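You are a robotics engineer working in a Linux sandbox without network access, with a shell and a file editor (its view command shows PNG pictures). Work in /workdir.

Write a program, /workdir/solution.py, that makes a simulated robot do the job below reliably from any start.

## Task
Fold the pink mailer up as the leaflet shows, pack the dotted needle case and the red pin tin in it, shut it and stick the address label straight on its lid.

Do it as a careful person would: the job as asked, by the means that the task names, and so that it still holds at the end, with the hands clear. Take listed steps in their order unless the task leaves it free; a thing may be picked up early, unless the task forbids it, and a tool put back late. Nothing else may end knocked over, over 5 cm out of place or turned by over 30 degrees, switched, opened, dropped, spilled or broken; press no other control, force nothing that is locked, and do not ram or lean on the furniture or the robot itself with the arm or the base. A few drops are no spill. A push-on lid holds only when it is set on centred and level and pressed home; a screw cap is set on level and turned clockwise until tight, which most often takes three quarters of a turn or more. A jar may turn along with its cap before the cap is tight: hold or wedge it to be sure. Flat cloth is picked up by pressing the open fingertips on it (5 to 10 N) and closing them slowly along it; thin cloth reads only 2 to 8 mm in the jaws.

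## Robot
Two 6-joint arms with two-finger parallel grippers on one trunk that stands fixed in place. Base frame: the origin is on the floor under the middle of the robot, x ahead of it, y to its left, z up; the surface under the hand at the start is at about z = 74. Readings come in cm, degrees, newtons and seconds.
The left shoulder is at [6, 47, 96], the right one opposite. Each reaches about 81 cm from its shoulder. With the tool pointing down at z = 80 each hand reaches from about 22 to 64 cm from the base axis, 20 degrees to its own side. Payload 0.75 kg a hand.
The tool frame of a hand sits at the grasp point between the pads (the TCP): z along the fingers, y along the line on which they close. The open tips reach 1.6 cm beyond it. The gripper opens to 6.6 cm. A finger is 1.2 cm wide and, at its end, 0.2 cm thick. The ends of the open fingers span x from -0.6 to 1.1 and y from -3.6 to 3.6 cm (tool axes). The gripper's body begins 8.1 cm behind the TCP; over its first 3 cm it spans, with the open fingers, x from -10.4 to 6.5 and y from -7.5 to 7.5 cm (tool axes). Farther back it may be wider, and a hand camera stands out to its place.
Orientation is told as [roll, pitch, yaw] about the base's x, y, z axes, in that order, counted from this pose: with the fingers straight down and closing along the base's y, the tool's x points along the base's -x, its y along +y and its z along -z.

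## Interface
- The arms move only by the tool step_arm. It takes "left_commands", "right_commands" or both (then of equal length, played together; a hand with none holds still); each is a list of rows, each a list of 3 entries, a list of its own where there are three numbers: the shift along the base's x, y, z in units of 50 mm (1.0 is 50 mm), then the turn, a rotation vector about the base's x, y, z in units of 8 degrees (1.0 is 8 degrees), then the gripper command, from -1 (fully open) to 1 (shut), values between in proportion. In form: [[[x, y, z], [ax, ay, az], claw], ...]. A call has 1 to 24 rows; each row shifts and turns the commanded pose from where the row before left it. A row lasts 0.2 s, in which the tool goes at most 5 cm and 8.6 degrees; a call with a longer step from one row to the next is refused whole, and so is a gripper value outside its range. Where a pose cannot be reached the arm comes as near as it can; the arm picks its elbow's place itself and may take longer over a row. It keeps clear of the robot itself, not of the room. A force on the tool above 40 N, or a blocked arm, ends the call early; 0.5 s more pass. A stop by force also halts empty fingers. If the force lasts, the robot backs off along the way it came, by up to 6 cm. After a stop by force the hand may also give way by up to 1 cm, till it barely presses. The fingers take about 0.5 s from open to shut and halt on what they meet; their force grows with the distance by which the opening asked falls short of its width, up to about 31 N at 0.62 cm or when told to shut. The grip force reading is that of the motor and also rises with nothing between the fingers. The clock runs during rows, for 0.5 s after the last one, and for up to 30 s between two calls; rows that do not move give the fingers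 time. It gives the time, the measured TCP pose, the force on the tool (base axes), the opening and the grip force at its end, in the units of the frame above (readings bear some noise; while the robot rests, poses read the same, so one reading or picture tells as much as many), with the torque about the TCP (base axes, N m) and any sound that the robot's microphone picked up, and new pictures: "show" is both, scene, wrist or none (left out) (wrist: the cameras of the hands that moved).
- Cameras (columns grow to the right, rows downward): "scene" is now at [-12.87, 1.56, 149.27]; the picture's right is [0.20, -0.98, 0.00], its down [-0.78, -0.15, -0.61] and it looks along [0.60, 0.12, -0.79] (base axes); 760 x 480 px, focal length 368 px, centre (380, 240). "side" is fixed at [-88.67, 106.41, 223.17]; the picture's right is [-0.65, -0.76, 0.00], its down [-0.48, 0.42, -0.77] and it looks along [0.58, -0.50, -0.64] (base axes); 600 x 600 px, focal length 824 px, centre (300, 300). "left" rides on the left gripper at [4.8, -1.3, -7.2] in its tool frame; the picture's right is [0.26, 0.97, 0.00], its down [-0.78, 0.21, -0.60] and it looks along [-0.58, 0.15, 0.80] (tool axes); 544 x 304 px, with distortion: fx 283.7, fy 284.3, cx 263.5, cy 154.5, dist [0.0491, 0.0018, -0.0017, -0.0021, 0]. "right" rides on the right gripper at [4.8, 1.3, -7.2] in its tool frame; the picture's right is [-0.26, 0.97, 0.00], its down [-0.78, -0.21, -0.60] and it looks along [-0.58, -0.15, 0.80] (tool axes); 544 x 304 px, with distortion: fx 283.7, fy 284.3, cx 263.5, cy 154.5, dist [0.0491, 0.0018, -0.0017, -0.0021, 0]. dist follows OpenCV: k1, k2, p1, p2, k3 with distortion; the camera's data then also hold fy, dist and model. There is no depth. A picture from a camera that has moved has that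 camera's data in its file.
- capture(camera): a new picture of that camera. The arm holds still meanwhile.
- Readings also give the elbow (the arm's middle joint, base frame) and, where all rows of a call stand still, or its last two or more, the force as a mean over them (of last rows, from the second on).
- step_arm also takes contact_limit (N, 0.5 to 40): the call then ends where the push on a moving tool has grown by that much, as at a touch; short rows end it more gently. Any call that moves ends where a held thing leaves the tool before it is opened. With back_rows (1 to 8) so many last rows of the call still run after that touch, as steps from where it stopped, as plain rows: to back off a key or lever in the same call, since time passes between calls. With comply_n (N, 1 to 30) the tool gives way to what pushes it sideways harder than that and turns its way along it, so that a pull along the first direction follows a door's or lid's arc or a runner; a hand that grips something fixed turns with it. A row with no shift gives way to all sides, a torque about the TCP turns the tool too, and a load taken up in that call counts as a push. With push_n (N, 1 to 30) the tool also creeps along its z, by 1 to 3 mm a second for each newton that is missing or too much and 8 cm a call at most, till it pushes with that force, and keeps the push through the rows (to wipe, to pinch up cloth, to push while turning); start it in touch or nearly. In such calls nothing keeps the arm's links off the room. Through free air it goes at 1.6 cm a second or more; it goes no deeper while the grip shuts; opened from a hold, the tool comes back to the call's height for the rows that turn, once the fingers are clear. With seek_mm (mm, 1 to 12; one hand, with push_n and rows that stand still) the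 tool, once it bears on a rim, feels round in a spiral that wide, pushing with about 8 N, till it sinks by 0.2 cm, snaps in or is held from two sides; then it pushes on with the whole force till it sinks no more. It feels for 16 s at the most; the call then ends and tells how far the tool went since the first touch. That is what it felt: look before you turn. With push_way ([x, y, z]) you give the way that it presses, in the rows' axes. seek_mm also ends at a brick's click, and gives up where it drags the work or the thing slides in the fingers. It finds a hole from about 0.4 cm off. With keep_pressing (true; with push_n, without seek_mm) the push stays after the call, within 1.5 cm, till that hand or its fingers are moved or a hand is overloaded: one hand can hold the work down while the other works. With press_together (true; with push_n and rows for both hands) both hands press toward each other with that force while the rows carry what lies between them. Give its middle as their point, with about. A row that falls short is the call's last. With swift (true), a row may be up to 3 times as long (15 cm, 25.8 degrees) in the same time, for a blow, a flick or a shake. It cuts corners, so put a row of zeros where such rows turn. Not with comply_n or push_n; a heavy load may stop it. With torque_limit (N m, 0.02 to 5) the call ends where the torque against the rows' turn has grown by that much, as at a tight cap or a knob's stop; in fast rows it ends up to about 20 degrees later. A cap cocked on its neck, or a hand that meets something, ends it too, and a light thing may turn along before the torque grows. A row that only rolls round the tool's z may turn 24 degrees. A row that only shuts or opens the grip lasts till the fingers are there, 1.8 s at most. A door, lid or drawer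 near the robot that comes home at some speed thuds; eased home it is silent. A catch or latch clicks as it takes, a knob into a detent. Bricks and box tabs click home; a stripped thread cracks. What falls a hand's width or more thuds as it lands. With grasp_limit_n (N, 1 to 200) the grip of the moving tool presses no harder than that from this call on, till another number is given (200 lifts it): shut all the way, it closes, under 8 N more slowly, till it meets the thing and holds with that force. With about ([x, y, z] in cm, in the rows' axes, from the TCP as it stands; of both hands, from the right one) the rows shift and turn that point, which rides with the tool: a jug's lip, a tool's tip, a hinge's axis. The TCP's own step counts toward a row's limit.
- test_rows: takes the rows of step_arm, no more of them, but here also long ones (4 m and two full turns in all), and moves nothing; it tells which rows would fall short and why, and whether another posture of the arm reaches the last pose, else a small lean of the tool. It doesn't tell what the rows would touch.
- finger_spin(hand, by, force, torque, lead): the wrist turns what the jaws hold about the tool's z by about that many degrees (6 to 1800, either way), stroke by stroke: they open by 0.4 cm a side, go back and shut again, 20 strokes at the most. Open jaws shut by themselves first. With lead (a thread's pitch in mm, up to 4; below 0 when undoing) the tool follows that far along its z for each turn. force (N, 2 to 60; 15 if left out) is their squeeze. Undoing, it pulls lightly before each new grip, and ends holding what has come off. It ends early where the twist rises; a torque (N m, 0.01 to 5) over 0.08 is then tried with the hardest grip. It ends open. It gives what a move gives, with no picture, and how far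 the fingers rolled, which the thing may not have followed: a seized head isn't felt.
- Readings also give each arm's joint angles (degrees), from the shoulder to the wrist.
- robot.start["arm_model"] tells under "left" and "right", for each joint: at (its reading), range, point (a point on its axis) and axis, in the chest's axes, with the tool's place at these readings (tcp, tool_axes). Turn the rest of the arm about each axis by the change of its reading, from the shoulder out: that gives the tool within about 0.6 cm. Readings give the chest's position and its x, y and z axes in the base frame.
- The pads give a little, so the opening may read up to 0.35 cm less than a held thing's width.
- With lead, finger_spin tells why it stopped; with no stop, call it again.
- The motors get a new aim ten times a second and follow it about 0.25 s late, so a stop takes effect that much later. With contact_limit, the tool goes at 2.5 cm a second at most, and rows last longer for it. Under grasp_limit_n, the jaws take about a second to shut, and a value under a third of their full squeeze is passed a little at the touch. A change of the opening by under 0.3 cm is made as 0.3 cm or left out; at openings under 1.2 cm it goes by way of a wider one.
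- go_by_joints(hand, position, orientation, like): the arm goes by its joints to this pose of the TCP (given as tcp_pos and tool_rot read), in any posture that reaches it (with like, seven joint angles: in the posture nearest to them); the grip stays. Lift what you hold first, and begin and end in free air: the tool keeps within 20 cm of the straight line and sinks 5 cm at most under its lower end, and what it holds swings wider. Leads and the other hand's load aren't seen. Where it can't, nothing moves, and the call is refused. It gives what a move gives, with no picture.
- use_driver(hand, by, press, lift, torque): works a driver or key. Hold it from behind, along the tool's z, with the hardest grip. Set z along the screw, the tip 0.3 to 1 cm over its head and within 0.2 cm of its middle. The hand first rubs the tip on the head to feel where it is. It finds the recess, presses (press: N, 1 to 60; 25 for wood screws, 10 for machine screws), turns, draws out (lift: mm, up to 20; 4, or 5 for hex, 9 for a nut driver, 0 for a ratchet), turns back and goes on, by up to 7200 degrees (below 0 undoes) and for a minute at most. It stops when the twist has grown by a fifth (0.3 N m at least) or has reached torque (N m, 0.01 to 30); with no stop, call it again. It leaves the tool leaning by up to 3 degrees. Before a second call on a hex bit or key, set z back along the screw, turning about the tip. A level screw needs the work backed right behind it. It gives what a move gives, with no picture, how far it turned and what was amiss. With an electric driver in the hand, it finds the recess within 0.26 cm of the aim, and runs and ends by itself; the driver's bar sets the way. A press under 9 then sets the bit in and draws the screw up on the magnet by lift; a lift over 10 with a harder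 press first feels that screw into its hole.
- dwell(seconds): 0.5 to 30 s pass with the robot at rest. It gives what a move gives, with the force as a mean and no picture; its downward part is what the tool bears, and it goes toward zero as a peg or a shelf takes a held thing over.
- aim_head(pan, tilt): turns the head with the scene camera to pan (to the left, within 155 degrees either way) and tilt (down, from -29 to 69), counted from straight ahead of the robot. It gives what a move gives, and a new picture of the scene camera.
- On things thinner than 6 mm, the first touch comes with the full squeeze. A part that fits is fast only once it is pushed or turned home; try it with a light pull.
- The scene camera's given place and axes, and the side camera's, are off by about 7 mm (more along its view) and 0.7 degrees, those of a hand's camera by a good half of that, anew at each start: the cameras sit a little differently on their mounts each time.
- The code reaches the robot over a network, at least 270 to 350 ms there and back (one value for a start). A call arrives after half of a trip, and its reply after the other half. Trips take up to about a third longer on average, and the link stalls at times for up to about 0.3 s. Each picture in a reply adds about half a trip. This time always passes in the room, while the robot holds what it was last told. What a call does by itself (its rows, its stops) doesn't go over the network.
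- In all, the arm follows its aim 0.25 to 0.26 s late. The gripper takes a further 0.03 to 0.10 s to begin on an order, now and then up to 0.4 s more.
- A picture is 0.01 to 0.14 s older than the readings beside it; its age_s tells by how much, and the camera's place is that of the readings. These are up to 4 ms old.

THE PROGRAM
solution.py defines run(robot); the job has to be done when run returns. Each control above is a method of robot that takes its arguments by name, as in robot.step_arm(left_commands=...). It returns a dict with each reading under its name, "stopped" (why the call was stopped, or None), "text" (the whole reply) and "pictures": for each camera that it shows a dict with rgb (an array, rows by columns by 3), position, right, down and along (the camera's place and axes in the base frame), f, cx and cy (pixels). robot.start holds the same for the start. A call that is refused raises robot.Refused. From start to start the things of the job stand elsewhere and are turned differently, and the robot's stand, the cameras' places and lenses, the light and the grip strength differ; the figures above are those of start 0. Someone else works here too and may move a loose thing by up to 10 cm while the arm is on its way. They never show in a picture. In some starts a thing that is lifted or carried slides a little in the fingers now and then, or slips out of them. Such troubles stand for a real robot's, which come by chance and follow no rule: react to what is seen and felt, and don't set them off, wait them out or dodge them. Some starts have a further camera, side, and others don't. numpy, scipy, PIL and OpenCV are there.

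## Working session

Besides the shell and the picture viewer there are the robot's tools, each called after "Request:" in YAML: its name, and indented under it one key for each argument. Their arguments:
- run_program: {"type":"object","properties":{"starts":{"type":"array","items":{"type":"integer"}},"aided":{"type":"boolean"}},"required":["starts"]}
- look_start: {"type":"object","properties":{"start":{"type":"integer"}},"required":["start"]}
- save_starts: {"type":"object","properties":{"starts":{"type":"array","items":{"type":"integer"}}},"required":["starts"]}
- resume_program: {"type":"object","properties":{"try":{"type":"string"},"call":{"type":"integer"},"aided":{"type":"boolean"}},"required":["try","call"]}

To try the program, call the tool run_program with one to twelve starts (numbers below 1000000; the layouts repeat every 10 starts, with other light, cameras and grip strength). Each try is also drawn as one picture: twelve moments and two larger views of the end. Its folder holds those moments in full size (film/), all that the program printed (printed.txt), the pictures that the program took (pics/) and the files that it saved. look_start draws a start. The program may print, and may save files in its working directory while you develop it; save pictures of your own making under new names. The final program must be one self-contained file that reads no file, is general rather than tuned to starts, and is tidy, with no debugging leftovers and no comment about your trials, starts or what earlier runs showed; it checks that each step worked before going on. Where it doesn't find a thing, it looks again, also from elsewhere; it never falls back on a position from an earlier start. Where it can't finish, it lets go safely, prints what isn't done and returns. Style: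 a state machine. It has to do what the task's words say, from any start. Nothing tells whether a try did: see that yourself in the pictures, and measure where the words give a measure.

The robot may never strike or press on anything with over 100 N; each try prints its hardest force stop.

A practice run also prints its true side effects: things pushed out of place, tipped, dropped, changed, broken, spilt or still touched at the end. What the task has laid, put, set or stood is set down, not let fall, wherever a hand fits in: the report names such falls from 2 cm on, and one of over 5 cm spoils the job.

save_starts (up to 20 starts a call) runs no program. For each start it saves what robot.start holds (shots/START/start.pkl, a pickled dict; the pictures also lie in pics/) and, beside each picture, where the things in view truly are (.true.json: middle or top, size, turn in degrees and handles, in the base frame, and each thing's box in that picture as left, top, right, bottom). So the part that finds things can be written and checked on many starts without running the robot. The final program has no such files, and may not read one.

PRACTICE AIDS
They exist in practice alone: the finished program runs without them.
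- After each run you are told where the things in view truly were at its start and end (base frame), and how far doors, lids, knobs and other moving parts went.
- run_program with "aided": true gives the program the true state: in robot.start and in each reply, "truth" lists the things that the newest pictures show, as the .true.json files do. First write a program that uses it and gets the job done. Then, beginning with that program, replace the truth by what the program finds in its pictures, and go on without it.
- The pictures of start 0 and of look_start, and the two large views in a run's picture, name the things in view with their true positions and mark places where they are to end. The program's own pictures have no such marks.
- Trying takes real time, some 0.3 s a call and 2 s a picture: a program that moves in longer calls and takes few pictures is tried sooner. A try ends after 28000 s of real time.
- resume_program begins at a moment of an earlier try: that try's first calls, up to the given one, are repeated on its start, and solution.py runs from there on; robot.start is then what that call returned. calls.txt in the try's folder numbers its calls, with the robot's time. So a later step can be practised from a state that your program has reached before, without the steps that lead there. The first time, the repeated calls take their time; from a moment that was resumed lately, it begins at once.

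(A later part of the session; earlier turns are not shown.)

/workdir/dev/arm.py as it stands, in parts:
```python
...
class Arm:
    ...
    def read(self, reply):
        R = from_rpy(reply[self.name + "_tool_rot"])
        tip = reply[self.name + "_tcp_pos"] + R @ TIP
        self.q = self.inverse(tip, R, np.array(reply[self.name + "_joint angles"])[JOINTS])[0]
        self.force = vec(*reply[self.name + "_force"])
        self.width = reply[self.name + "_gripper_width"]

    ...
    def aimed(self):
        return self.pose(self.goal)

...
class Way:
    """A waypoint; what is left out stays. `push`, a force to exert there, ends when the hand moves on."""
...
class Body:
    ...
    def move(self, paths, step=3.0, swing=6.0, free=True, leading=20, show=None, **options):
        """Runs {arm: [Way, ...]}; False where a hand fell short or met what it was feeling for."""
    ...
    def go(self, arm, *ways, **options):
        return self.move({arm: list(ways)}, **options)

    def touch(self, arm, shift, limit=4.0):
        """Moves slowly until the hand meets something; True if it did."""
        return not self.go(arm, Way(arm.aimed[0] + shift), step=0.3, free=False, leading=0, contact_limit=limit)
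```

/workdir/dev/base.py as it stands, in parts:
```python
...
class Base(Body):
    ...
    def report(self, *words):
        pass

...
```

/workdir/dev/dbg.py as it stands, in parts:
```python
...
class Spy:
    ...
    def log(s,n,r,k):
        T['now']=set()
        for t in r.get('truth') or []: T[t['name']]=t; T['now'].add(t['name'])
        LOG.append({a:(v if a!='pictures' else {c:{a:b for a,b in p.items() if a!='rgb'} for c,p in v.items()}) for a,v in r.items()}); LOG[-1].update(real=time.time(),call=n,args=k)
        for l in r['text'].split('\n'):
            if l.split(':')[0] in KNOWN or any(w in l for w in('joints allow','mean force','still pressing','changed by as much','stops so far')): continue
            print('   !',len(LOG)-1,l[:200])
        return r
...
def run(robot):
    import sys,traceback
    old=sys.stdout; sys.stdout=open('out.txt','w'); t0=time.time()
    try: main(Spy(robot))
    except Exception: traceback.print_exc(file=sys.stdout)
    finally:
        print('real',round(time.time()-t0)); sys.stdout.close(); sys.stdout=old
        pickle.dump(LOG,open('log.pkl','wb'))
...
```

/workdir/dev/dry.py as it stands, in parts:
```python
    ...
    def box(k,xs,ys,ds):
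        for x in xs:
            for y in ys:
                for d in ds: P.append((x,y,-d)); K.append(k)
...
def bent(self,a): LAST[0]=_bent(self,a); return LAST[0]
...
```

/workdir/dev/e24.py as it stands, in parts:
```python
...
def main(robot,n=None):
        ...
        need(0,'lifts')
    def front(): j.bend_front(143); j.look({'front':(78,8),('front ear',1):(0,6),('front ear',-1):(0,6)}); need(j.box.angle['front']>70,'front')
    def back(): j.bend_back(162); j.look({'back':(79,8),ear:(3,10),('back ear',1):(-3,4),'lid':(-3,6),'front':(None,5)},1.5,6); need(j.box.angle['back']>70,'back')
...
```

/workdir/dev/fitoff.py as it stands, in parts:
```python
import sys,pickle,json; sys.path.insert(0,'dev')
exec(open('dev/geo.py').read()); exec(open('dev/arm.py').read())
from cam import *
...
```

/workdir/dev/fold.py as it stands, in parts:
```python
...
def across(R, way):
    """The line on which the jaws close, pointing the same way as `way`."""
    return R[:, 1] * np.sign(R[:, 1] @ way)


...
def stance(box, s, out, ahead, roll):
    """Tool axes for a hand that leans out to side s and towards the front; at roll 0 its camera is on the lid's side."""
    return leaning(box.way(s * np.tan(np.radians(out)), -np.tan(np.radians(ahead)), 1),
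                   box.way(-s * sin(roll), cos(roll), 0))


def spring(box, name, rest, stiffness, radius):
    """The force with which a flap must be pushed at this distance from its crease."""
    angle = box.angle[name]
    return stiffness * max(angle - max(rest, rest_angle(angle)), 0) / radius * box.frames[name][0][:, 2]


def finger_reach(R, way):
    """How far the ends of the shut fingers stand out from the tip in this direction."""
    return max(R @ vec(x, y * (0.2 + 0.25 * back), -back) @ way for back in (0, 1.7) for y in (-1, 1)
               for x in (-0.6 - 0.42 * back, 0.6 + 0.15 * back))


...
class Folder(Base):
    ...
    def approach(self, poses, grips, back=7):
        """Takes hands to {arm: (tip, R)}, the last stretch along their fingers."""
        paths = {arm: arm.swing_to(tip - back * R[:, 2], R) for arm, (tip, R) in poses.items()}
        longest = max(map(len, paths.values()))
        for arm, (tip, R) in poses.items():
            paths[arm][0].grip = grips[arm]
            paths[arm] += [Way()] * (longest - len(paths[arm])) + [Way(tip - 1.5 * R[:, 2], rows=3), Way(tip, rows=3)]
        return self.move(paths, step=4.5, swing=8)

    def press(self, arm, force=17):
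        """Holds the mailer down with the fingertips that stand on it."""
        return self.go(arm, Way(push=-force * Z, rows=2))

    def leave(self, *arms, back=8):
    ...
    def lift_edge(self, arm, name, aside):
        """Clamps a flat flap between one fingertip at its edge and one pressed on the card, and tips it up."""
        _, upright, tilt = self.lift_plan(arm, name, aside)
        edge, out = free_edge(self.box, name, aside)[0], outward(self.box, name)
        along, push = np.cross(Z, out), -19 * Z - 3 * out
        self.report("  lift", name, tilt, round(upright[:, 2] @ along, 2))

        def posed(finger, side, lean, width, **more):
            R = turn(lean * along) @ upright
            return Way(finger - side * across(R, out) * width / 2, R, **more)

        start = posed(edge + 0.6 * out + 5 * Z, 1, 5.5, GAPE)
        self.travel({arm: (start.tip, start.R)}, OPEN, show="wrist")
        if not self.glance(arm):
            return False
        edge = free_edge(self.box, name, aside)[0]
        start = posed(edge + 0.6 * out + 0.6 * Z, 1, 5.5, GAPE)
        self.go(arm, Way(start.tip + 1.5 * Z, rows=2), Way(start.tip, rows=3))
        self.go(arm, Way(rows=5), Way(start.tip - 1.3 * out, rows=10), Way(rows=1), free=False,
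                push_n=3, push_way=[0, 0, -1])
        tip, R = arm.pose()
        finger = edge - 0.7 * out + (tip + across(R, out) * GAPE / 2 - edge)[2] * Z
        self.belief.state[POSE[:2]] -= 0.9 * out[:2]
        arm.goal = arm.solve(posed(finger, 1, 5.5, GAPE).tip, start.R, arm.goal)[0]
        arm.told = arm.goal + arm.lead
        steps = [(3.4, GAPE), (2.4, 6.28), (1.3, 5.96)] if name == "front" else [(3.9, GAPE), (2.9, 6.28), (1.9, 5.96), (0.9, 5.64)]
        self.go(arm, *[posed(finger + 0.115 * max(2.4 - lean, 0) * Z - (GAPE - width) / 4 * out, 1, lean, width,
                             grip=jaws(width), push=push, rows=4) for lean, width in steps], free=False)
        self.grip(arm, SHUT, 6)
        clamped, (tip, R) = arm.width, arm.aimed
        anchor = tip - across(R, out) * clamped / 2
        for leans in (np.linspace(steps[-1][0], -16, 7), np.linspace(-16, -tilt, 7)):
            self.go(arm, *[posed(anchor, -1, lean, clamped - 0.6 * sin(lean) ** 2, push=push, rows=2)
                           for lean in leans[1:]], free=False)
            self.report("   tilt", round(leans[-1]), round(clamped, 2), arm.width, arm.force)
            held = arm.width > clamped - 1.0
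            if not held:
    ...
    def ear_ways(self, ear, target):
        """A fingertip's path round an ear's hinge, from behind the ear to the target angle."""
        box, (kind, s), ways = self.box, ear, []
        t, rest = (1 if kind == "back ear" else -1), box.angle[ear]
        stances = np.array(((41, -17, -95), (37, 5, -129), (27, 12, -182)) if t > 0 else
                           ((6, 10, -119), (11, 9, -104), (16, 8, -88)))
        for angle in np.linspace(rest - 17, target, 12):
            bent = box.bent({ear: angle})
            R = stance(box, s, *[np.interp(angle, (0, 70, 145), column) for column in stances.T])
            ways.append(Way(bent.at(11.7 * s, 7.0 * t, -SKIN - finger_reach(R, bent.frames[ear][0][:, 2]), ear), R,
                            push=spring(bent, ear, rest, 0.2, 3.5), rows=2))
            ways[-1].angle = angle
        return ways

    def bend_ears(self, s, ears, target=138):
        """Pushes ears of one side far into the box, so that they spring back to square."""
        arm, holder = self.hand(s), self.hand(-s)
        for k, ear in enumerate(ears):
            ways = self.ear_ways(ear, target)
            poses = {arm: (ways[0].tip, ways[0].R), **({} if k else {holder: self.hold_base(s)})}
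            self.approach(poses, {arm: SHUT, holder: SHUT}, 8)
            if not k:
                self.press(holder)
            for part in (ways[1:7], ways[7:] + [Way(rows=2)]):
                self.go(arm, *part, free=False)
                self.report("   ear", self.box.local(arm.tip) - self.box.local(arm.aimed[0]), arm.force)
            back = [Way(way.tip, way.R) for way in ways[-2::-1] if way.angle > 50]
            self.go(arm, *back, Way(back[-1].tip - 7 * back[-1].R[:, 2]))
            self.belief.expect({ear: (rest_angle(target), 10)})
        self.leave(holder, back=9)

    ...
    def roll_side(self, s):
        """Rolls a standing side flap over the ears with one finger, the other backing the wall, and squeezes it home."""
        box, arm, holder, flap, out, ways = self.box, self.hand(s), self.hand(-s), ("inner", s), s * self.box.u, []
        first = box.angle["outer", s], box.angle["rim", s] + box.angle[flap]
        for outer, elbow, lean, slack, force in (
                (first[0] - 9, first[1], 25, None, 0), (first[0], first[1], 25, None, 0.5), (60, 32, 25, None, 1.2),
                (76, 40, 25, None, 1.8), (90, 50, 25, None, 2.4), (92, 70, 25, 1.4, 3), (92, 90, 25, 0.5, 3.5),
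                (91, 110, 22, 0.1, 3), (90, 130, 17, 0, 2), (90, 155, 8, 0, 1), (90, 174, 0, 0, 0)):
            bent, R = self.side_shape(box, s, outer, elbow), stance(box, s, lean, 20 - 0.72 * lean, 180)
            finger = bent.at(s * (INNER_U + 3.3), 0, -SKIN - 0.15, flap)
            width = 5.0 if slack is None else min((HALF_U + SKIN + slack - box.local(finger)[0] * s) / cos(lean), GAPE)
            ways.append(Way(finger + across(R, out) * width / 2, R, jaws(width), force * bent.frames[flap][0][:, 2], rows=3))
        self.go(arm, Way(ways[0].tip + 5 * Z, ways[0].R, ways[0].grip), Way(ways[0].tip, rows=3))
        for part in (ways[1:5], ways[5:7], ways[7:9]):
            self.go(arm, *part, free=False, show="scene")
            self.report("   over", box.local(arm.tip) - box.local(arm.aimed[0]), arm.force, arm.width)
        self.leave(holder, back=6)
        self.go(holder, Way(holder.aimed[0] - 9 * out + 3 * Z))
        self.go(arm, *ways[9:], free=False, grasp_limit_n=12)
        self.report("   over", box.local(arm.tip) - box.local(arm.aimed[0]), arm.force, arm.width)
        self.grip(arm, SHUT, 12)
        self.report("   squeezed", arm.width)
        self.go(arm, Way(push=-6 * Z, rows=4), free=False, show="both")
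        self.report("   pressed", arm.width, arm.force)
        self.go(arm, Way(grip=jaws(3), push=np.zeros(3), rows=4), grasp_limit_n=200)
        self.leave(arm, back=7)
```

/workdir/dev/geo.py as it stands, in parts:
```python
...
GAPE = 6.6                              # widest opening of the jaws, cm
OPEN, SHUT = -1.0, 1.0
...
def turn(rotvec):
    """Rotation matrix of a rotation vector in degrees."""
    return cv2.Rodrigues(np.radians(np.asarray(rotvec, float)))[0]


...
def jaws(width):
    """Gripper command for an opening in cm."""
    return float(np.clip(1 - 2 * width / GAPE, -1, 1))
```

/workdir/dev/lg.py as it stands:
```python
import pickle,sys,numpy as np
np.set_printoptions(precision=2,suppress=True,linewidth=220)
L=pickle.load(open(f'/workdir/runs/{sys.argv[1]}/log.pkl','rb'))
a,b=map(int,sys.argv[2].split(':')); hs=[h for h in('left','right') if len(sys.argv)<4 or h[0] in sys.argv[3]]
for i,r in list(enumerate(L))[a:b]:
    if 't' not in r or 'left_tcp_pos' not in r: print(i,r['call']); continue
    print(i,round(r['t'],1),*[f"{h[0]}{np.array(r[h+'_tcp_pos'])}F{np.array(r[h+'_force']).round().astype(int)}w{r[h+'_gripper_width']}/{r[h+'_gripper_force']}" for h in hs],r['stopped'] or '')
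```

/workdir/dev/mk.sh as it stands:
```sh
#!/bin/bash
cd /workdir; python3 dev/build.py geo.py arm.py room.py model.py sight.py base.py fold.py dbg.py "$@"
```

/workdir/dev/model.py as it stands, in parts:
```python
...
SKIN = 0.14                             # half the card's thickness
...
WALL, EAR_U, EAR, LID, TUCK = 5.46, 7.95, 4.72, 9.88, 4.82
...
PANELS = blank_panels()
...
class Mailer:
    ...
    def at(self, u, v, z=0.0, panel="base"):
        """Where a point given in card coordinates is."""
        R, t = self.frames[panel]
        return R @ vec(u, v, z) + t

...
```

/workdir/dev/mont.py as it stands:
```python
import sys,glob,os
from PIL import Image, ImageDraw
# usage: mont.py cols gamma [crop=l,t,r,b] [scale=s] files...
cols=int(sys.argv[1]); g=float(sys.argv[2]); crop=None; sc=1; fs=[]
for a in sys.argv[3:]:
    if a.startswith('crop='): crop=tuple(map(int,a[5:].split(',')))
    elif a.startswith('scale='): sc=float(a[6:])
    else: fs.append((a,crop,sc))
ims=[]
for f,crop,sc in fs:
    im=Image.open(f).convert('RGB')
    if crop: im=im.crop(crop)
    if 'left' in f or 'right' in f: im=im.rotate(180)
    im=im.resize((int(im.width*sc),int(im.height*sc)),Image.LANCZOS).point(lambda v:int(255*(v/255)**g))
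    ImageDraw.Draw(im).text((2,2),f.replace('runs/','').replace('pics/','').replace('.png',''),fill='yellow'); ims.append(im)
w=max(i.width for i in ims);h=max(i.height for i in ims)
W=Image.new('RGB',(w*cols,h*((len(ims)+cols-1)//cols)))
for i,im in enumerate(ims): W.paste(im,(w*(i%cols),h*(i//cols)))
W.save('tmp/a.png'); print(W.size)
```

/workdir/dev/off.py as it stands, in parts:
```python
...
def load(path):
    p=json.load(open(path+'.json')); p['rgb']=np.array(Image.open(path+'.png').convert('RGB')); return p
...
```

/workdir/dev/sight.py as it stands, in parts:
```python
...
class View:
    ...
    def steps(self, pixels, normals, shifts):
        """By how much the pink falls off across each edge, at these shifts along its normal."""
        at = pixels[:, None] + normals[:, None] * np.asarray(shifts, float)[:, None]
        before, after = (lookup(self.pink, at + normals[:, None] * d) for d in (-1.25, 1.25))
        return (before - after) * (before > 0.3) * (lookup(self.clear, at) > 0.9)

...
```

```bash
cd /workdir; cat > dev/o.sh <<'E'
#!/bin/bash
# newest run's outputs; G=regex of lines to drop
n=$(ls runs | tail -1 | cut -d_ -f1); for d in runs/${1:-$n}_*; do echo "== $d"; sed -e 's/np.float64//g; s/, 75\.[01]\]/]/; s/  */ /g; s/\[ /[/g' $d/out.txt | grep -v "^calibrate\|^ File\|^ *\^\|^Traceback${G:+\|$G}" | cut -c1-${W:-200}; done; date
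E
G="tilt -16" dev/o.sh
```

```text
== runs/031_start1
model head 0.9966666666666667 [34.69 -0.07 75.03 -115.72]
## stage 0
 lift ('back ear', -1) 42 -0.34 | M[34.7, 0.2]-115/0 
 glance 0.98 [-0.16 -0.07 -0.01] -0.1 | M[34.7, 0.2]-115/0 
 tilt -42 5.92 5.04 [-1.5 8.7 25.8] | M[34.4, -0.6]-115/0 LBE=51
 ! 16 stopped in row 2 (left hand): the held thing left the tool; the commanded pose is now the measured one
 try: main(Spy(robot))
 ~~~~^^^^^^^^^^^^
 print('## stage',k); steps[k](); save(j,k+1)
 ~~~~~~~~^^
 if not raised(name) and not j.lift_edge(j.left,name,aside) and not dry: j.look(); continue
 ~~~~~~~~~~~^^^^^^^^^^^^^^^^^^^
 self.go(arm, Way(push=np.zeros(3), rows=3), Way(anchor + across(R, out) * GAPE / 2 + 0.3 * Z, grip=OPEN, rows=3),
 ~~~~~~~^^^^^^^^^^^^^^^^^^^^^^^^^^^^^^^^^^^^^^^^^^^^^^^^^^^^^^^^^^^^^^^^^^^^^^^^^^^^^^^^^^^^^^^^^^^^^^^^^^^^^^^^^^
 Way(tip + out + 3.5 * Z, turn(0.4 * tilt * along) @ R), grasp_limit_n=200)
 return self.move({arm: list(ways)}, **options)
 ~~~~~~~~~^^^^^^^^^^^^^^^^^^^^^^^^^^^^^^
 raise Stopped(self.reply["stopped"])
<run_path>.Stopped: stopped in row 2 (left hand): the held thing left the tool; the commanded pose is now the measured one
real 148
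== runs/031_start6
model head 0.9967105263157895 [28.73 -4.94 75.25 -90.98]
## stage 0
 lift ('back ear', -1) 26 -0.18 | M[29.6, -3.6]-91/0 
 glance 1.0 [0.12 -0.08 0. ] 0.0 | M[29.6, -3.6]-91/0 
 tilt -26 6.15 5.85 [-2.6 8.8 25.4] | M[29.6, -4.3]-92/0 LBE=37
 take 0.2 | M[29.6, -4.8]-91/0 LBE=79
look 1.0 | M[34.6, -1.0]-90/0 LBE=44
 n 25 t 85 [34.9 -1.18 75.15] -90.3 {'Lbe': 44}
## stage 1
 lift front 42 0.0 | M[34.6, -1.0]-90/0 LBE=44
 glance 1.0 [0. 0.06 0.04] 0.1 | M[34.6, -1.0]-90/0 LBE=44
 tilt -42 6.33 5.88 [-8.5 -7.5 27.8] | M[34.8, -0.9]-91/0 FW=51
 ! 33 stopped in row 2 (right hand): the held thing left the tool; the commanded pose is now the measured one
 try: main(Spy(robot))
 ~~~~^^^^^^^^^^^^
 print('## stage',k); steps[k](); save(j,k+1)
 ~~~~~~~~^^
 ok=j.lift_edge(arm,name,aside)
 self.go(arm, Way(push=np.zeros(3), rows=3), Way(anchor + across(R, out) * GAPE / 2 + 0.3 * Z, grip=OPEN, rows=3),
 ~~~~~~~^^^^^^^^^^^^^^^^^^^^^^^^^^^^^^^^^^^^^^^^^^^^^^^^^^^^^^^^^^^^^^^^^^^^^^^^^^^^^^^^^^^^^^^^^^^^^^^^^^^^^^^^^^
 Way(tip + out + 3.5 * Z, turn(0.4 * tilt * along) @ R), grasp_limit_n=200)
 return self.move({arm: list(ways)}, **options)
 ~~~~~~~~~^^^^^^^^^^^^^^^^^^^^^^^^^^^^^^
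 raise Stopped(self.reply["stopped"])
<run_path>.Stopped: stopped in row 2 (right hand): the held thing left the tool; the commanded pose is now the measured one
real 294
== runs/031_start7
model head 0.9967213114754099 [34.4 1.32 75.01 -94.27]
## stage 0
 lift ('back ear', -1) 34 -0.34 | M[34.7, 1.0]-95/0 
 glance 1.0 [0.14 -0.23 -0.01] 0.1 | M[34.7, 1.0]-95/0 
 tilt -34 5.83 5.42 [-1.1 5.8 22.9] | M[34.6, 0.2]-95/0 LBE=45
 take 0.19 | M[34.3, -1.0]-97/0 LBE=76
look 1.0 | M[34.8, -1.0]-91/0 LBE=44
 n 25 t 85 [34.88 -1.3 74.99] -91.0 {'Lbe': 43}
## stage 1
 lift front 42 0.0 | M[34.8, -1.0]-91/0 LBE=44
 glance 1.0 [-0.05 0.04 0.03] 0.1 | M[34.8, -1.0]-91/0 LBE=44
 tilt -42 6.29 5.86 [-9.4 -6.5 27.6] | M[35.0, -0.9]-91/0 FW=50
 ! 33 stopped in row 2 (right hand): the held thing left the tool; the commanded pose is now the measured one
 try: main(Spy(robot))
 ~~~~^^^^^^^^^^^^
 print('## stage',k); steps[k](); save(j,k+1)
 ~~~~~~~~^^
 ok=j.lift_edge(arm,name,aside)
 self.go(arm, Way(push=np.zeros(3), rows=3), Way(anchor + across(R, out) * GAPE / 2 + 0.3 * Z, grip=OPEN, rows=3),
 ~~~~~~~^^^^^^^^^^^^^^^^^^^^^^^^^^^^^^^^^^^^^^^^^^^^^^^^^^^^^^^^^^^^^^^^^^^^^^^^^^^^^^^^^^^^^^^^^^^^^^^^^^^^^^^^^^
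 Way(tip + out + 3.5 * Z, turn(0.4 * tilt * along) @ R), grasp_limit_n=200)
 return self.move({arm: list(ways)}, **options)
 ~~~~~~~~~^^^^^^^^^^^^^^^^^^^^^^^^^^^^^^
 raise Stopped(self.reply["stopped"])
<run_path>.Stopped: stopped in row 2 (right hand): the held thing left the tool; the commanded pose is now the measured one
real 291
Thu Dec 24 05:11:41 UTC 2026
```

```bash
cd /workdir; python3 - <<'E'
def rep(a,b,n=1):
    global s
    assert s.count(a)==n,(a,s.count(a)); s=s.replace(a,b)
s=open('dev/fold.py').read()
rep("""        self.go(arm, Way(push=np.zeros(3), rows=3), Way(anchor + across(R, out) * GAPE / 2 + 0.3 * Z, grip=OPEN, rows=3),
                Way(tip + out + 3.5 * Z, turn(0.4 * tilt * along) @ R), grasp_limit_n=200)
""","""        self.insist(arm, Way(push=0.6 * push), Way(tip + 0.2 * across(R, out), grip=jaws(arm.width + 0.45), rows=2),
                    Way(anchor + across(R, out) * GAPE / 2 + 0.3 * Z, grip=OPEN, rows=2),
                    Way(tip + out + 3.5 * Z, turn(0.4 * tilt * along) @ R))
""")
rep("""        self.go(arm, Way(start.tip + 1.5 * Z, rows=2), Way(start.tip, rows=3))
""","""        self.go(arm, Way(start.tip + 1.5 * Z, rows=2), Way(start.tip, rows=3), grasp_limit_n=200)
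""")
rep("return self.move(paths, step=4.5, swing=8)","return self.move(paths, step=4.5, swing=8, grasp_limit_n=200)")
open('dev/fold.py','w').write(s)
s=open('dev/arm.py').read()
rep('''    def touch(''','''    def insist(self, arm, *ways):
        """Runs a way out of contact, taking it up again from its second point if the robot breaks it off."""
        try:
            self.go(arm, *ways)
        except Stopped:
            self.go(arm, *ways[1:])

    def touch(''')
open('dev/arm.py','w').write(s)
s=open('dev/dbg.py').read()
rep("except Exception: traceback.print_exc(file=sys.stdout)","except Exception as e: print('EXC',repr(e),[(f.name,f.lineno) for f in traceback.extract_tb(e.__traceback__)[1:]])")
open('dev/dbg.py','w').write(s)
E
dev/mk.sh e24.py runs/031_start6/ck1_25.pkl runs/031_start7/ck1_25.pkl
```

```text
(no output)
```

Request:
run_program:
  starts: [7,6]
  aided: true

```text
start 7: the program ran to its end; ended at 124 s after 37 calls; force stops 1, the hardest at 40 N; side effects: parcel board is still touched; order box right side is still touched; order box right inner is still touched; picture: runs/032_start7/film.png
truly, at the start (base frame, cm): pink mailer middle [34.7, 1.0, 75.0], turned -95.0 degrees; dotted needle case middle [54.7, 28.7, 75.7], turned 35.0 degrees; pink mailer inside top [35.1, 1.0, 75.2], turned -95.0 degrees; red pin tin middle [31.1, 30.2, 75.7], turned 161.0 degrees; address label middle [40.8, -32.6, 82.4], turned -91.0 degrees; pink mailer left inner wall middle [36.2, 18.1, 75.0], turned to -0.0 degrees (shut 90.0, open 0.0); pink mailer left wall top middle [35.9, 15.2, 75.0], turned to -0.0 degrees (shut 90.0, open 0.0); pink mailer left outer wall middle [35.7, 12.1, 75.0], turned to 0.0 degrees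 (shut 90.0, open 0.0); pink mailer right wall top middle [33.5, -13.1, 75.0], turned to -0.0 degrees (shut 90.0, open 0.0); pink mailer left back ear middle [43.3, 10.6, 75.0], turned to 0.0 degrees (shut 90.0, open 0.0); pink mailer right outer wall middle [33.8, -10.0, 75.0], turned to 0.0 degrees (shut 90.0, open 0.0); pink mailer right inner wall middle [33.3, -16.1, 75.0], turned to -0.0 degrees (shut 90.0, open 0.0); pink mailer left front ear middle [27.9, 11.9, 75.0], turned to -0.0 degrees (shut 90.0, open 0.0); pink mailer right front ear middle [26.1, -8.5, 75.0], turned to -0.0 degrees (shut 90.0, open 0.0); pink mailer right back ear middle [41.6, -9.8, 75.0], turned to 0.0 degrees (shut 90.0, open 0.0); black project board middle [40.9, -3.6, 74.4], turned -91.0 degrees
truly, at the end (base frame, cm): pink mailer middle [35.4, 0.1, 75.0], turned -91.0 degrees; dotted needle case middle [54.7, 28.7, 75.7], turned 35.0 degrees; pink mailer inside top [35.8, 0.1, 75.2], turned -91.0 degrees; red pin tin middle [31.2, 30.2, 75.7], turned 161.0 degrees; address label middle [40.8, -32.7, 82.4], turned -91.0 degrees; pink mailer right inner wall middle [35.2, -17.0, 75.0], turned to -0.2 degrees (shut 90.0, open 0.0); pink mailer right wall top middle [35.2, -14.0, 75.0], turned to 0.2 degrees (shut 90.0, open 0.0); pink mailer right outer wall middle [35.3, -11.0, 75.0], turned to -0.0 degrees (shut 90.0, open 0.0); pink mailer right back ear middle [43.0, -10.2, 75.1], turned to 0.9 degrees (shut 90.0, open 0.0); pink mailer right front ear middle [27.7, -10.0, 76.1], turned to 1.0 degrees (shut 90.0, open 0.0); pink mailer left inner wall middle [35.7, 17.3, 75.0], turned to -0.0 degrees (shut 90.0, open 0.0); pink mailer left wall top middle [35.7, 14.3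, 75.0], turned to -0.0 degrees (shut 90.0, open 0.0); pink mailer left outer wall middle [35.6, 11.2, 75.0], turned to 0.0 degrees (shut 90.0, open 0.0); black project board middle [40.9, -3.6, 74.4], turned -91.0 degrees; pink mailer left front ear middle [28.0, 10.5, 76.0], turned to 0.0 degrees (shut 90.0, open 0.0); pink mailer left back ear middle [43.4, 9.7, 76.5], turned to 41.8 degrees (shut 90.0, open 0.0)
truly, parts that move: pink mailer left inner wall turns from 90 (shut) to 0 (open) degrees: -0 at the start, -0 to -0 on the way, -0 at the end; pink mailer left wall top turns from 90 (shut) to 0 (open) degrees: -0 at the start, -0 to -0 on the way, -0 at the end; pink mailer left outer wall turns from 90 (shut) to 0 (open) degrees: 0 at the start, 0 to 0.2 on the way, 0 at the end; pink mailer right wall top turns from 90 (shut) to 0 (open) degrees: -0 at the start, -0 to 0.3 on the way, 0.2 at the end; pink mailer left back ear turns from 90 (shut) to 0 (open) degrees: 0 at the start, 0 to 81 on the way, 41.8 at the end; pink mailer right outer wall turns from 90 (shut) to 0 (open) degrees: 0 at the start, 0 to 0.7 on the way, -0 at the end; pink mailer right inner wall turns from 90 (shut) to 0 (open) degrees: -0 at the start, -0.3 to -0 on the way, -0.2 at the end; pink mailer left front ear turns from 90 (shut) to 0 (open) degrees: -0 at the start, -0 to -0 on the way, 0 at the end

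start 6: the program ran to its end; ended at 365 s after 111 calls; force stops 1, the hardest at 40 N; side effects: none; picture: runs/032_start6/film.png
truly, at the start (base frame, cm): pink mailer middle [29.6, -3.6, 75.0], turned -91.0 degrees; dotted needle case middle [46.8, 23.9, 75.7], turned -99.0 degrees; pink mailer inside top [30.0, -3.6, 75.2], turned -91.0 degrees; red pin tin middle [29.1, 20.5, 75.7], turned -108.0 degrees; address label middle [36.5, -32.8, 82.4], turned -91.0 degrees; pink mailer right outer wall middle [29.4, -14.7, 75.0], turned to 0.0 degrees (shut 90.0, open 0.0); pink mailer right back ear middle [37.1, -14.0, 75.0], turned to 0.0 degrees (shut 90.0, open 0.0); pink mailer right wall top middle [29.3, -17.8, 75.0], turned to -0.0 degrees (shut 90.0, open 0.0); pink mailer right inner wall middle [29.2, -20.8, 75.0], turned to -0.0 degrees (shut 90.0, open 0.0); pink mailer back wall middle [37.5, -3.8, 75.0], turned to -0.0 degrees (shut 90.0, open 0.0); black project board middle [36.6, -3.7, 74.4], turned -91.0 degrees; pink mailer right front ear middle [21.6, -13.6, 75.0], turned to -0.0 degrees (shut 90.0, open 0.0); pink mailer right lid wing middle [45.1, -13.1, 75.0], turned to 0.0 degrees (shut 90.0, open 0.0); pink mailer left inner wall middle [30.0, 13.6, 75.0], turned to -0.0 degrees (shut 90.0, open 0.0); pink mailer left wall top middle [30.0, 10.6, 75.0], turned to -0.0 degrees (shut 90.0, open 0.0); pink mailer left outer wall middle [29.9, 7.5, 75.0], turned to 0.0 degrees (shut 90.0, open 0.0)
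truly, at the end (base frame, cm): pink mailer middle [35.2, -6.0, 75.0], turned -76.0 degrees; dotted needle case middle [46.8, 23.9, 75.7], turned -99.0 degrees; pink mailer inside top [35.6, -5.9, 75.2], turned -76.0 degrees; red pin tin middle [28.9, 21.7, 75.7], turned -98.0 degrees; address label middle [36.5, -32.8, 82.4], turned -91.0 degrees; pink mailer left front ear middle [29.3, 1.3, 78.3], turned to 78.2 degrees (shut 90.0, open 0.0); pink mailer left outer wall middle [32.7, 4.2, 76.8], turned to 39.7 degrees (shut 90.0, open 0.0); pink mailer left back ear middle [37.2, 3.6, 78.3], turned to 70.4 degrees (shut 90.0, open 0.0); pink mailer left wall top middle [32.1, 6.5, 78.8], turned to 1.4 degrees (shut 90.0, open 0.0); pink mailer left inner wall middle [31.7, 8.1, 81.3], turned to 17.8 degrees (shut 90.0, open 0.0); pink mailer right inner wall middle [39.3, -22.5, 75.9], turned to 16.2 degrees (shut 90.0, open 0.0); pink mailer front wall middle [29.3, -7.4, 77.6], turned to 69.7 degrees (shut 90.0, open 0.0); black project board middle [36.6, -3.8, 74.4], turned -91.0 degrees; pink mailer right wall top middle [38.6, -19.7, 75.1], turned to 0.2 degrees (shut 90.0, open 0.0); pink mailer back wall middle [41.3, -4.4, 77.6], turned to 66.4 degrees (shut 90.0, open 0.0); label feeder middle [41.0, -32.9, 78.6], turned -91.0 degrees
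truly, parts that move: pink mailer right outer wall turns from 90 (shut) to 0 (open) degrees: 0 at the start, -0.2 to 1.3 on the way, 0.9 at the end; pink mailer right back ear turns from 90 (shut) to 0 (open) degrees: 0 at the start, -16 to 137.4 on the way, 71.4 at the end; pink mailer right wall top turns from 90 (shut) to 0 (open) degrees: -0 at the start, -0 to 9.6 on the way, 0.2 at the end; pink mailer right inner wall turns from 90 (shut) to 0 (open) degrees: -0 at the start, -0.3 to 41.6 on the way, 16.2 at the end; pink mailer back wall turns from 90 (shut) to 0 (open) degrees: -0 at the start, -0.2 to 143.7 on the way, 66.4 at the end; pink mailer right front ear turns from 90 (shut) to 0 (open) degrees: -0 at the start, -28 to 152.4 on the way, 79.5 at the end; pink mailer right lid wing turns from 90 (shut) to 0 (open) degrees: 0 at the start, 0 to 0.7 on the way, 0.6 at the end; pink mailer left inner wall turns from 90 (shut) to 0 (open) degrees: -0 at the start, -0 to 39.6 on the way, 17.8 at the end
```

```bash
cd /workdir; G="tilt -16\|glance\| lift " dev/o.sh
```

```text
== runs/032_start6
model head 0.993421052631579 [28.67 -4.94 75.25 -90.97]
## stage 0
 tilt -26 6.15 5.83 [-2.9 9.1 24.8] | M[29.6, -4.2]-92/0 LBE=36
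 take 0.2 | M[29.6, -4.7]-91/0 LBE=78
look 1.0 | M[34.8, -1.0]-91/0 LBE=42
 n 25 t 84 [35.05 -1.16 75.13] -90.4 {'Lbe': 42}
## stage 1
 tilt -42 6.33 5.88 [-7.4 -6.1 26.4] | M[35.1, -0.8]-91/0 FW=51
 tilt -42 6.17 5.88 [-2. -7. 26.3] | M[35.1, 0.3]-91/0 LBE=42 RIW=42 RWT=7
 tilt -42 6.05 5.88 [-1.5 7.1 26.3] | M[35.0, -1.0]-91/0 LBE=42 LIW=40 LWT=8 RIW=16
look 1.0 | M[34.7, -0.5]-92/0 LBE=42 LIW=16 RIW=16
 n 52 t 179 [35.04 -0.67 75.18] -91.6 {'front': 22, 'Ri': 17, 'Li': 17, 'Lbe': 42}
## stage 2
 front [0.19 0.69 -0.1 ] [-3.5 2.9 0.1] | M[34.8, -0.6]-92/0 FW=95 LBE=42 LIW=16
 front [0.55 0.62 -0.16] [-6.6 -5.3 11.6] | M[34.8, -0.6]-92/0 FW=147 LBE=42 LFE=-28 RFE=-28
look 0.99 | M[34.8, -0.6]-92/0 LBE=42 LFE=-11 LIW=16 RFE=-11 RIW=16
 n 61 t 210 [35.09 -0.71 75.19] -91.5 {'front': 82, 'Ri': 17, 'Li': 18, 'Lfe': -10, 'Lbe': 42}
## stage 3
 pinch 0.2 | M[34.3, -0.3]-96/0 BW=5 LBE=42 LFE=-11 LIW=16 RFE=-11 RIW=16
 roll [-0.04 0.13 -0.14] [0.72 2.21 0.55] [2.7 -0.4 -1.4] 0.2 | M[33.5, 0.2, 75.4]-100/4 BW=80 LBE=10 LFE=-11 LIW=16 RIW=16
 roll [0.41 -0.03 0.6 ] [0.07 2. 0.96] [4. -4.9 18.1] 0.33 | M[32.3, -0.4, 76.2]-99/6 BW=144 LBE=-30 LFE=-9 LIW=18 LOW=5 RBE=-16 RIW=16
look 1.0 | M[36.0, -1.8]-85/0 LBE=4 LFE=-9 LIW=16 RFE=-11 RIW=16
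 n 71 t 247 [36.26 -2. 75.19] -85.1 {'front': 82, 'back': 77, 'lid': -3, 'Ri': 17, 'Rbe': -4, 'Li': 18, 'Lfe': -10, 'Lbe': 4}
## stage 4
 ear [0.17 -0.39 0.04] [1.5 -1.1 -2.4] | M[36.0, -1.8]-85/0 BW=78 FW=81 LBE=72 LFE=-9 LIW=16 RFE=-11
 ear [-0.15 0.48 0.02] [-1.7 2.7 1. ] | M[36.0, -1.8]-85/0 BW=67 FW=81 LBE=135 LFE=-9 RBE=-4 RFE=-11
 ear [0.11 -0.03 0.03] [-2.5 3.1 0.8] | M[36.0, -1.8]-85/0 BW=68 FW=92 LBE=70 LFE=55 LIW=16 RBE=-4 RFE=-11
 ear [0.62 -1.04 -0.06] [-0.2 3.9 2.2] | M[36.0, -1.8]-85/0 BW=68 FW=73 LBE=70 LFE=150 RBE=-4 RFE=-11
look 1.0 | M[36.0, -1.8]-85/0 LBE=70 LFE=78 LIW=16 RFE=-11 RIW=16
 n 82 t 283 [36.25 -2. 75.18] -85.1 {'front': 73, 'back': 69, 'lid': -4, 'Ri': 17, 'Rbe': -4, 'Li': 18, 'Lfe': 78, 'Lbe': 70}
## stage 5
 ear [-0.2 -0.33 -0.3 ] [2.5 0.9 -3.1] | M[36.0, -1.8]-85/0 BW=76 FW=73 LBE=70 LFE=78 RBE=66 RIW=16
 ear [-0.06 0.34 -0.02] [-2.1 -2.8 1. ] | M[36.0, -1.8]-85/0 BW=65 FW=73 LBE=70 LFE=78 RBE=137
 ear [-0.18 -0.03 -0.12] [-2.4 -3. 0. ] | M[36.0, -1.8]-85/0 BW=66 FW=89 LBE=70 LFE=78 RBE=72 RFE=56 RIW=16
 ear [-0.64 -0.84 -0.52] [-1.6 -2.4 1.9] | M[36.0, -1.8]-85/0 BW=66 FW=71 LBE=70 LFE=78 RBE=72 RFE=152
look 0.98 | M[36.0, -1.8]-85/0 LBE=70 LFE=78 LIW=16 RBE=72 RFE=80 RIW=16
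 n 93 t 318 [36.25 -1.92 75.17] -85.0 {'front': 70, 'back': 67, 'lid': -4, 'Ri': 17, 'Rfe': 79, 'Rbe': 71, 'Li': 18, 'Lfe': 78, 'Lbe': 70}
## stage 6
 raise [0.06 0.05 0.08] [0.9 1.3 -3.2] | M[36.0, -1.8]-85/0 BW=66 FW=70 LBE=70 LFE=78 LIW=30 LOW=15 LWT=9 RBE=72 RFE=80
 raise [0.09 0. -0.28] [-1.5 3.9 1.3] | M[36.0, -1.8]-85/0 BW=66 FW=70 LBE=87 LFE=87 LIW=32 LOW=85 LWT=10 RBE=72 RFE=80
 over [-0.02 -0.16 -0.31] [-1.3 3.2 0.6] 4.97 | M[35.9, -1.8]-85/0 BW=65 FW=70 LBE=80 LFE=81 LIW=19 LOW=71 LWT=2 RBE=72 RFE=80
 over [-0.61 0. -0.83] [-2.7 3.3 1.1] 5.1 | M[35.9, -1.9]-85/0 BW=65 FW=70 LBE=79 LFE=80 LIW=17 LOW=69 RBE=72 RFE=80
 over [-0.71 0.27 -0.53] [-1.8 3.9 2.5] 3.65 | M[35.9, -1.9]-85/0 BW=65 FW=70 LBE=80 LFE=81 LIW=17 LOW=70 RBE=72 RFE=80
 over [0.47 0.15 0.45] [0.4 0.6 5.2] 1.57 | M[36.0, -4.9]-81/0 LBE=74 LFE=78 LIW=19 LOW=61 LWT=6 RBE=72 RFE=80
 squeezed 1.4 | M[36.0, -4.8]-81/0 LBE=76 LFE=78 LIW=18 LOW=63 LWT=6 RBE=72 RFE=80
 pressed 1.35 [2.5 -3.4 15.6] | M[36.0, -4.8]-81/0 LBE=75 LFE=78 LIW=17 LOW=62 LWT=10 RBE=72 RFE=80
look 0.76 | M[35.2, -6.0]-76/0 LBE=70 LIW=18 LOW=40 RBE=71 RFE=80 RIW=16
 n 110 t 359 [35.54 -6.04 75.16] -76.0 {'front': 70, 'back': 68, 'lid': -3, 'Ri': 17, 'Rfe': 79, 'Rbe': 71, 'Lo': 92, 'Lr': 90, 'Li': 90, 'Lfe': 90, 'Lbe': 90}
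## stage 7
 ! 111 stopped in row 15 (right hand): the force on the tool passed its limit at 40 N (the readings are from after the stop); the commanded pose is now the measured one
EXC Stopped('stopped in row 15 (right hand): the force on the tool passed its limit at 40 N (the readings are from after the stop); the commanded pose is now the measured one') [('main', 1293), ('<lam
real 977
== runs/032_start7
model head 0.9967213114754099 [34.39 1.34 75. -94.31]
## stage 0
 tilt -34 5.89 5.49 [-3.3 7.4 23.9] | M[34.7, 0.5]-95/0 LBE=46
 take 0.19 | M[34.7, -0.1]-95/0 LBE=79
look 1.0 | M[35.1, -0.5]-91/0 LBE=42
 n 25 t 83 [35.19 -0.86 74.99] -90.4 {'Lbe': 42}
## stage 1
 tilt -42 6.29 5.86 [-9.3 -6.6 27.3] | M[35.4, -0.4]-91/0 FW=51
 ! 37 stopped in row 7 (right hand): the force on the tool passed its limit at 40 N (the readings are from after the stop); the commanded pose is now the measured one
EXC Stopped('stopped in row 7 (right hand): the force on the tool passed its limit at 40 N (the readings are from after the stop); the commanded pose is now the measured one') [('main', 1293), ('lifts
real 318
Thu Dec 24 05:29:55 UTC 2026
```

```bash
cd /workdir; ls runs/032_start6/pics | grep scene.png | tr '\n' ' '; python3 dev/lg.py 032_start7 34:38 r;  python3 dev/lg.py 032_start6 35:41 r; f=$(ls runs/032_start6/pics/*scene.png | tail -4); python3 dev/mont.py 2 0.8 crop=230,130,500,330 scale=2 $f
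```

```text
000_scene.png 002_scene.png 133_scene.png 134_scene.png 135_scene.png 140_scene.png 34 115.0 r[ 36.04 -18.05  82.54]F[ 2  1 -1]w6.57/0.0 
35 117.1 r[ 35.44 -18.26  77.8 ]F[0 1 2]w6.57/0.1 
36 121.2 r[ 35.69 -17.22  76.88]F[-3 -5  6]w6.6/0.8 
37 123.4 r[ 35.63 -17.23  76.75]F[-2 -2  4]w6.35/1.2 stopped in row 7 (right hand): the force on the tool passed its limit at 40 N (the readings are from after the stop); the commanded pose is now the measured one
35 116.8 r[ 35.05 -18.55  77.69]F[0 0 2]w6.6/0.1 
36 120.9 r[ 35.33 -17.41  76.69]F[-4 -6  7]w6.6/0.1 
37 124.9 r[ 35.36 -17.4   76.64]F[-4 -8 24]w6.17/14.0 
38 130.8 r[ 35.38 -17.24  76.65]F[-2 -5 22]w6.17/5.8 
39 134.0 r[ 35.46 -16.6   77.54]F[-3 -6 24]w6.12/4.3 
40 137.8 r[ 35.55 -15.07  78.52]F[-2 -7 26]w5.88/5.7 
(1080, 800)
```

View /workdir/tmp/a.png

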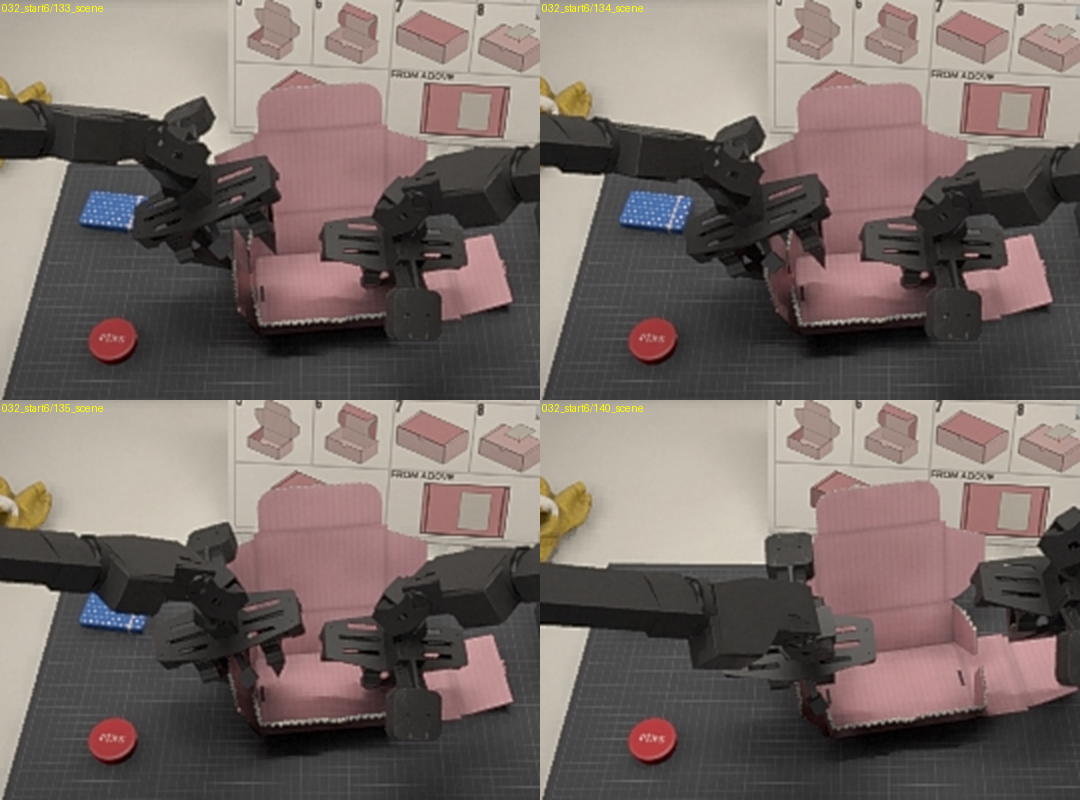

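```bash
cd /workdir; python3 - <<'E'
import pickle,numpy as np
for r in ('032_start6','030_start7'):
    L=pickle.load(open(f'runs/{r}/log.pkl','rb'))
    print(r,[(i,round(x['left_force'][2]),round(x['right_force'][2])) for i,x in enumerate(L) if 'left_force' in x and max(x['left_force'][2],x['right_force'][2])>9 and i>12][:70])
E
```

```text
032_start6 [(13, 22, -1), (14, 25, 0), (16, 1, 12), (17, 1, 32), (18, 0, 31), (19, 4, 30), (29, 0, 22), (30, 0, 25), (31, 0, 24), (32, 0, 26), (37, 0, 24), (38, 0, 22), (39, -1, 24), (40, 1, 26), (46, 26, -2), (47, 20, -1), (48, 23, 0), (49, 26, -1), (55, 34, 0), (56, 30, 0), (57, 29, 12), (58, 30, -2), (66, 18, -1), (73, 1, 28), (74, -2, 28), (75, 1, 28), (76, -1, 27), (77, 1, 27), (78, 1, 27), (79, 2, 27), (80, -1, 27), (84, 27, 1), (85, 27, -3), (86, 27, 1), (87, 26, -1), (88, 22, 26), (89, 26, 0), (90, 27, 2), (91, 26, -1), (94, 1, 10), (95, 1, 24), (96, -3, 23), (97, 1, 23), (98, -2, 23), (99, 2, 23), (100, 1, 23), (101, 1, 24), (102, 2, 24), (107, 16, -2)]
030_start7 [(13, 23, -1), (16, 1, 23), (17, 2, 24), (18, 5, 24), (21, 12, 0), (27, -1, 24), (28, 0, 24), (29, -1, 23), (30, 0, 18), (35, 1, 21), (36, 0, 23), (37, 0, 24), (38, 0, 27), (42, 0, 10), (43, 0, 26), (44, 1, 26), (45, 0, 26), (46, 1, 28), (52, 20, 0), (53, 23, 0), (54, 10, 0), (60, 15, 1), (61, 36, 0), (62, 35, -2), (63, 34, 1), (64, 34, 6), (65, 34, 23), (66, 33, -1), (76, 13, 0), (83, 1, 29), (84, -2, 27), (85, 2, 27), (86, 0, 27), (87, 2, 26), (88, 6, 34), (95, 31, 3), (96, 33, 3), (108, 14, 8), (109, 13, 28), (110, -2, 26), (111, 0, 26), (112, -1, 26), (113, 1, 26), (114, 0, 26), (115, 24, 24), (129, 26, 0), (130, 25, -1), (131, 23, 1), (132, 23, -2), (133, 24, 1), (134, 24, 0), (135, 22, 1), (136, 22, 0)]
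```

```bash
cd /workdir; python3 - <<'E'
def rep(a,b,n=1):
    global s
    assert s.count(a)==n,(a,s.count(a)); s=s.replace(a,b)
s=open('dev/fold.py').read()
rep('''    def press(self, arm, force=17):
        """Holds the mailer down with the fingertips that stand on it."""
        return self.go(arm, Way(push=-force * Z, rows=2))
''','''    def press(self, arm, force=21):
        """Presses down with the fingertips where they stand, until the arm reads this force."""
        for _ in range(5):
            missing = force - arm.force[2]
            if missing < 3 and arm.push[2]:
                break
            self.go(arm, Way(push=arm.push - np.clip(0.75 * missing, 2, 13) * Z, rows=2), free=False, leading=0)
        self.report("   press", arm.push, arm.force)
''')
rep("along, push = np.cross(Z, out), -19 * Z - 3 * out","along = np.cross(Z, out)")
rep("""        self.go(arm, *[posed(finger + 0.115 * max(2.4 - lean, 0) * Z - (GAPE - width) / 4 * out, 1, lean, width,
                             grip=jaws(width), push=push, rows=4) for lean, width in steps], free=False)
""","""        self.go(arm, posed(finger, 1, *steps[0], push=-10 * Z - 3 * out, rows=4), free=False, leading=0)
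        self.press(arm, 24)
        push = arm.push
        self.go(arm, *[posed(finger + 0.115 * max(2.4 - lean, 0) * Z - (GAPE - width) / 4 * out, 1, lean, width,
                             grip=jaws(width), push=push, rows=4) for lean, width in steps[1:]], free=False, leading=0)
""")
rep("""            bent = box.bent({ear: angle})
            R = stance(box, s, *[np.interp(angle, (0, 70, 145), column) for column in stances.T])
            ways.append(Way(bent.at(11.7 * s, 7.0 * t, -SKIN - finger_reach(R, bent.frames[ear][0][:, 2]), ear), R,
                            push=spring(bent, ear, rest, 0.2, 3.5), rows=2))
""","""            bent = box.bent({ear: angle, wall: np.interp(angle, (20, 90), (box.angle[wall], 89))})
            R = stance(box, s, *[np.interp(angle, (0, 70, 145), column) for column in stances.T])
            radius = np.interp(angle, (0, 75, 135), (3.7, 2.7, 4.1))
            ways.append(Way(bent.at((EAR_U + radius) * s, 7.0 * t, -SKIN - finger_reach(R, bent.frames[ear][0][:, 2]), ear), R,
                            push=spring(bent, ear, rest, 0.2, radius) * (1 - (angle > 90) * abs(box.v)), rows=2))
""")
rep("""        t, rest = (1 if kind == "back ear" else -1), box.angle[ear]
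""","""        t, rest, wall = (1 if kind == "back ear" else -1), box.angle[ear], PANELS[ear][0]
""")
rep("def bend_ears(self, s, ears, target=138):","def bend_ears(self, s, ears):")
rep("""            ways = self.ear_ways(ear, target)
""","""            target = 134 if ear[0] == "back ear" else 124
            ways = self.ear_ways(ear, target)
""")
rep("""                (first[0] - 9, first[1], 25, None, 0), (first[0], first[1], 25, None, 0.5), (60, 32, 25, None, 1.2),""",
"""                (first[0] - 14, first[1], 25, None, 0), (first[0], first[1], 25, None, 0.5), (60, 32, 25, None, 1.2),""")
rep("""            width = 6.0 if slack""","""            width = 6.0 if slack""",0)
rep("width = 5.0 if slack is None else","width = np.interp(outer, (30, 80), (2, 5)) if slack is None else")
rep("""        self.go(arm, Way(ways[0].tip + 5 * Z, ways[0].R, ways[0].grip), Way(ways[0].tip, rows=3))
""","""        self.go(arm, Way(arm.aimed[0] + 1.5 * Z), Way(ways[0].tip + 5.5 * Z + 0.8 * out, ways[0].R, ways[0].grip), Way(rows=2),
                Way(ways[0].tip + 0.8 * out, rows=3))
""")
open('dev/fold.py','w').write(s)
E
sed -i 's/j.bend_front(143)/j.bend_front(142)/' dev/e24.py; dev/mk.sh e24.py runs/032_start6/ck4_71.pkl;  python3 dev/dry.py 6 2>&1| cut -c1-200 | grep "\[[a-z_]*:\|##\|sim\|Error\|line" | sed -n '/stage 4/,$p'
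```

```text
## stage 4
    [bend_ears:1149] l finger-('back ear', -1) 0.6 @4
    [bend_ears:1152] l d405-('wing', -1) 0.5 @0
    [bend_ears:1145] l finger-('front ear', -1) 0.2 @4
    [bend_ears:1149] l finger-('front ear', -1) 0.3 @0
    [bend_ears:1149] l finger-('front ear', -1) 0.3 @2
## stage 5
    [bend_ears:1149] r finger-('back ear', 1) 0.6 @4
    [bend_ears:1152] r d405-('wing', 1) 0.5 @0
    [bend_ears:1145] r finger-('front ear', 1) 0.2 @4
    [bend_ears:1149] r finger-('front ear', 1) 0.3 @0
    [bend_ears:1149] r finger-('front ear', 1) 0.3 @2
## stage 6
    [raise_side:1176] hands 0.1 @5
    [roll_side:1198] hands 0.6 @1
    [roll_side:1200] l finger-('rim', -1) 0.4 @0; l finger-('outer', -1) -0.0 @1
    [roll_side:1206] l finger-('front ear', -1) 0.4 @0
    [roll_side:1207] l finger-('front ear', -1) 0.4 @0
## stage 7
    [raise_side:1173] l finger-('inner', -1) 0.5 @4
    [raise_side:1174] l finger-('inner', -1) 0.5 @0
    [raise_side:1174] l finger-('inner', -1) 0.5 @0
    [raise_side:1174] l finger-('inner', -1) 0.5 @0
    [raise_side:1174] l finger-('inner', -1) 0.5 @0
    [raise_side:1174] l finger-('inner', -1) 0.5 @0
    [raise_side:1176] l finger-('inner', -1) 0.5 @0
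    [raise_side:1176] l finger-('inner', -1) 0.5 @0; hands 0.1 @5
    [roll_side:1196] l finger-('inner', -1) 0.5 @0
    [roll_side:1196] l finger-('inner', -1) 0.5 @0
    [roll_side:1196] l finger-('inner', -1) 0.5 @0
    [roll_side:1198] l finger-('inner', -1) 0.5 @0; hands 0.6 @1
    [roll_side:1200] r finger-('rim', 1) 0.4 @0; r finger-('outer', 1) -0.0 @1
    [roll_side:1206] r finger-('front ear', 1) 0.4 @0
    [roll_side:1207] r finger-('front ear', 1) 0.4 @0
sim time 415 calls 171
```

```bash
cd /workdir; python3 - <<'E'
def rep(a,b,n=1):
    global s
    assert s.count(a)==n,(a,s.count(a)); s=s.replace(a,b)
s=open('dev/fold.py').read()
rep("""        self.go(arm, Way(push=-6 * Z, rows=4), free=False, show="both")
        self.report("   pressed", arm.width, arm.force)
""","""        self.grip(arm, SHUT, 25)
        self.report("   squeezed", arm.width)
        self.go(arm, Way(push=-6 * Z, rows=4), free=False, show="scene")
        self.report("   pressed", arm.width, arm.force)
""")
open('dev/fold.py','w').write(s)
E
dev/mk.sh e24.py runs/032_start6/ck4_71.pkl
```

```text
(no output)
```

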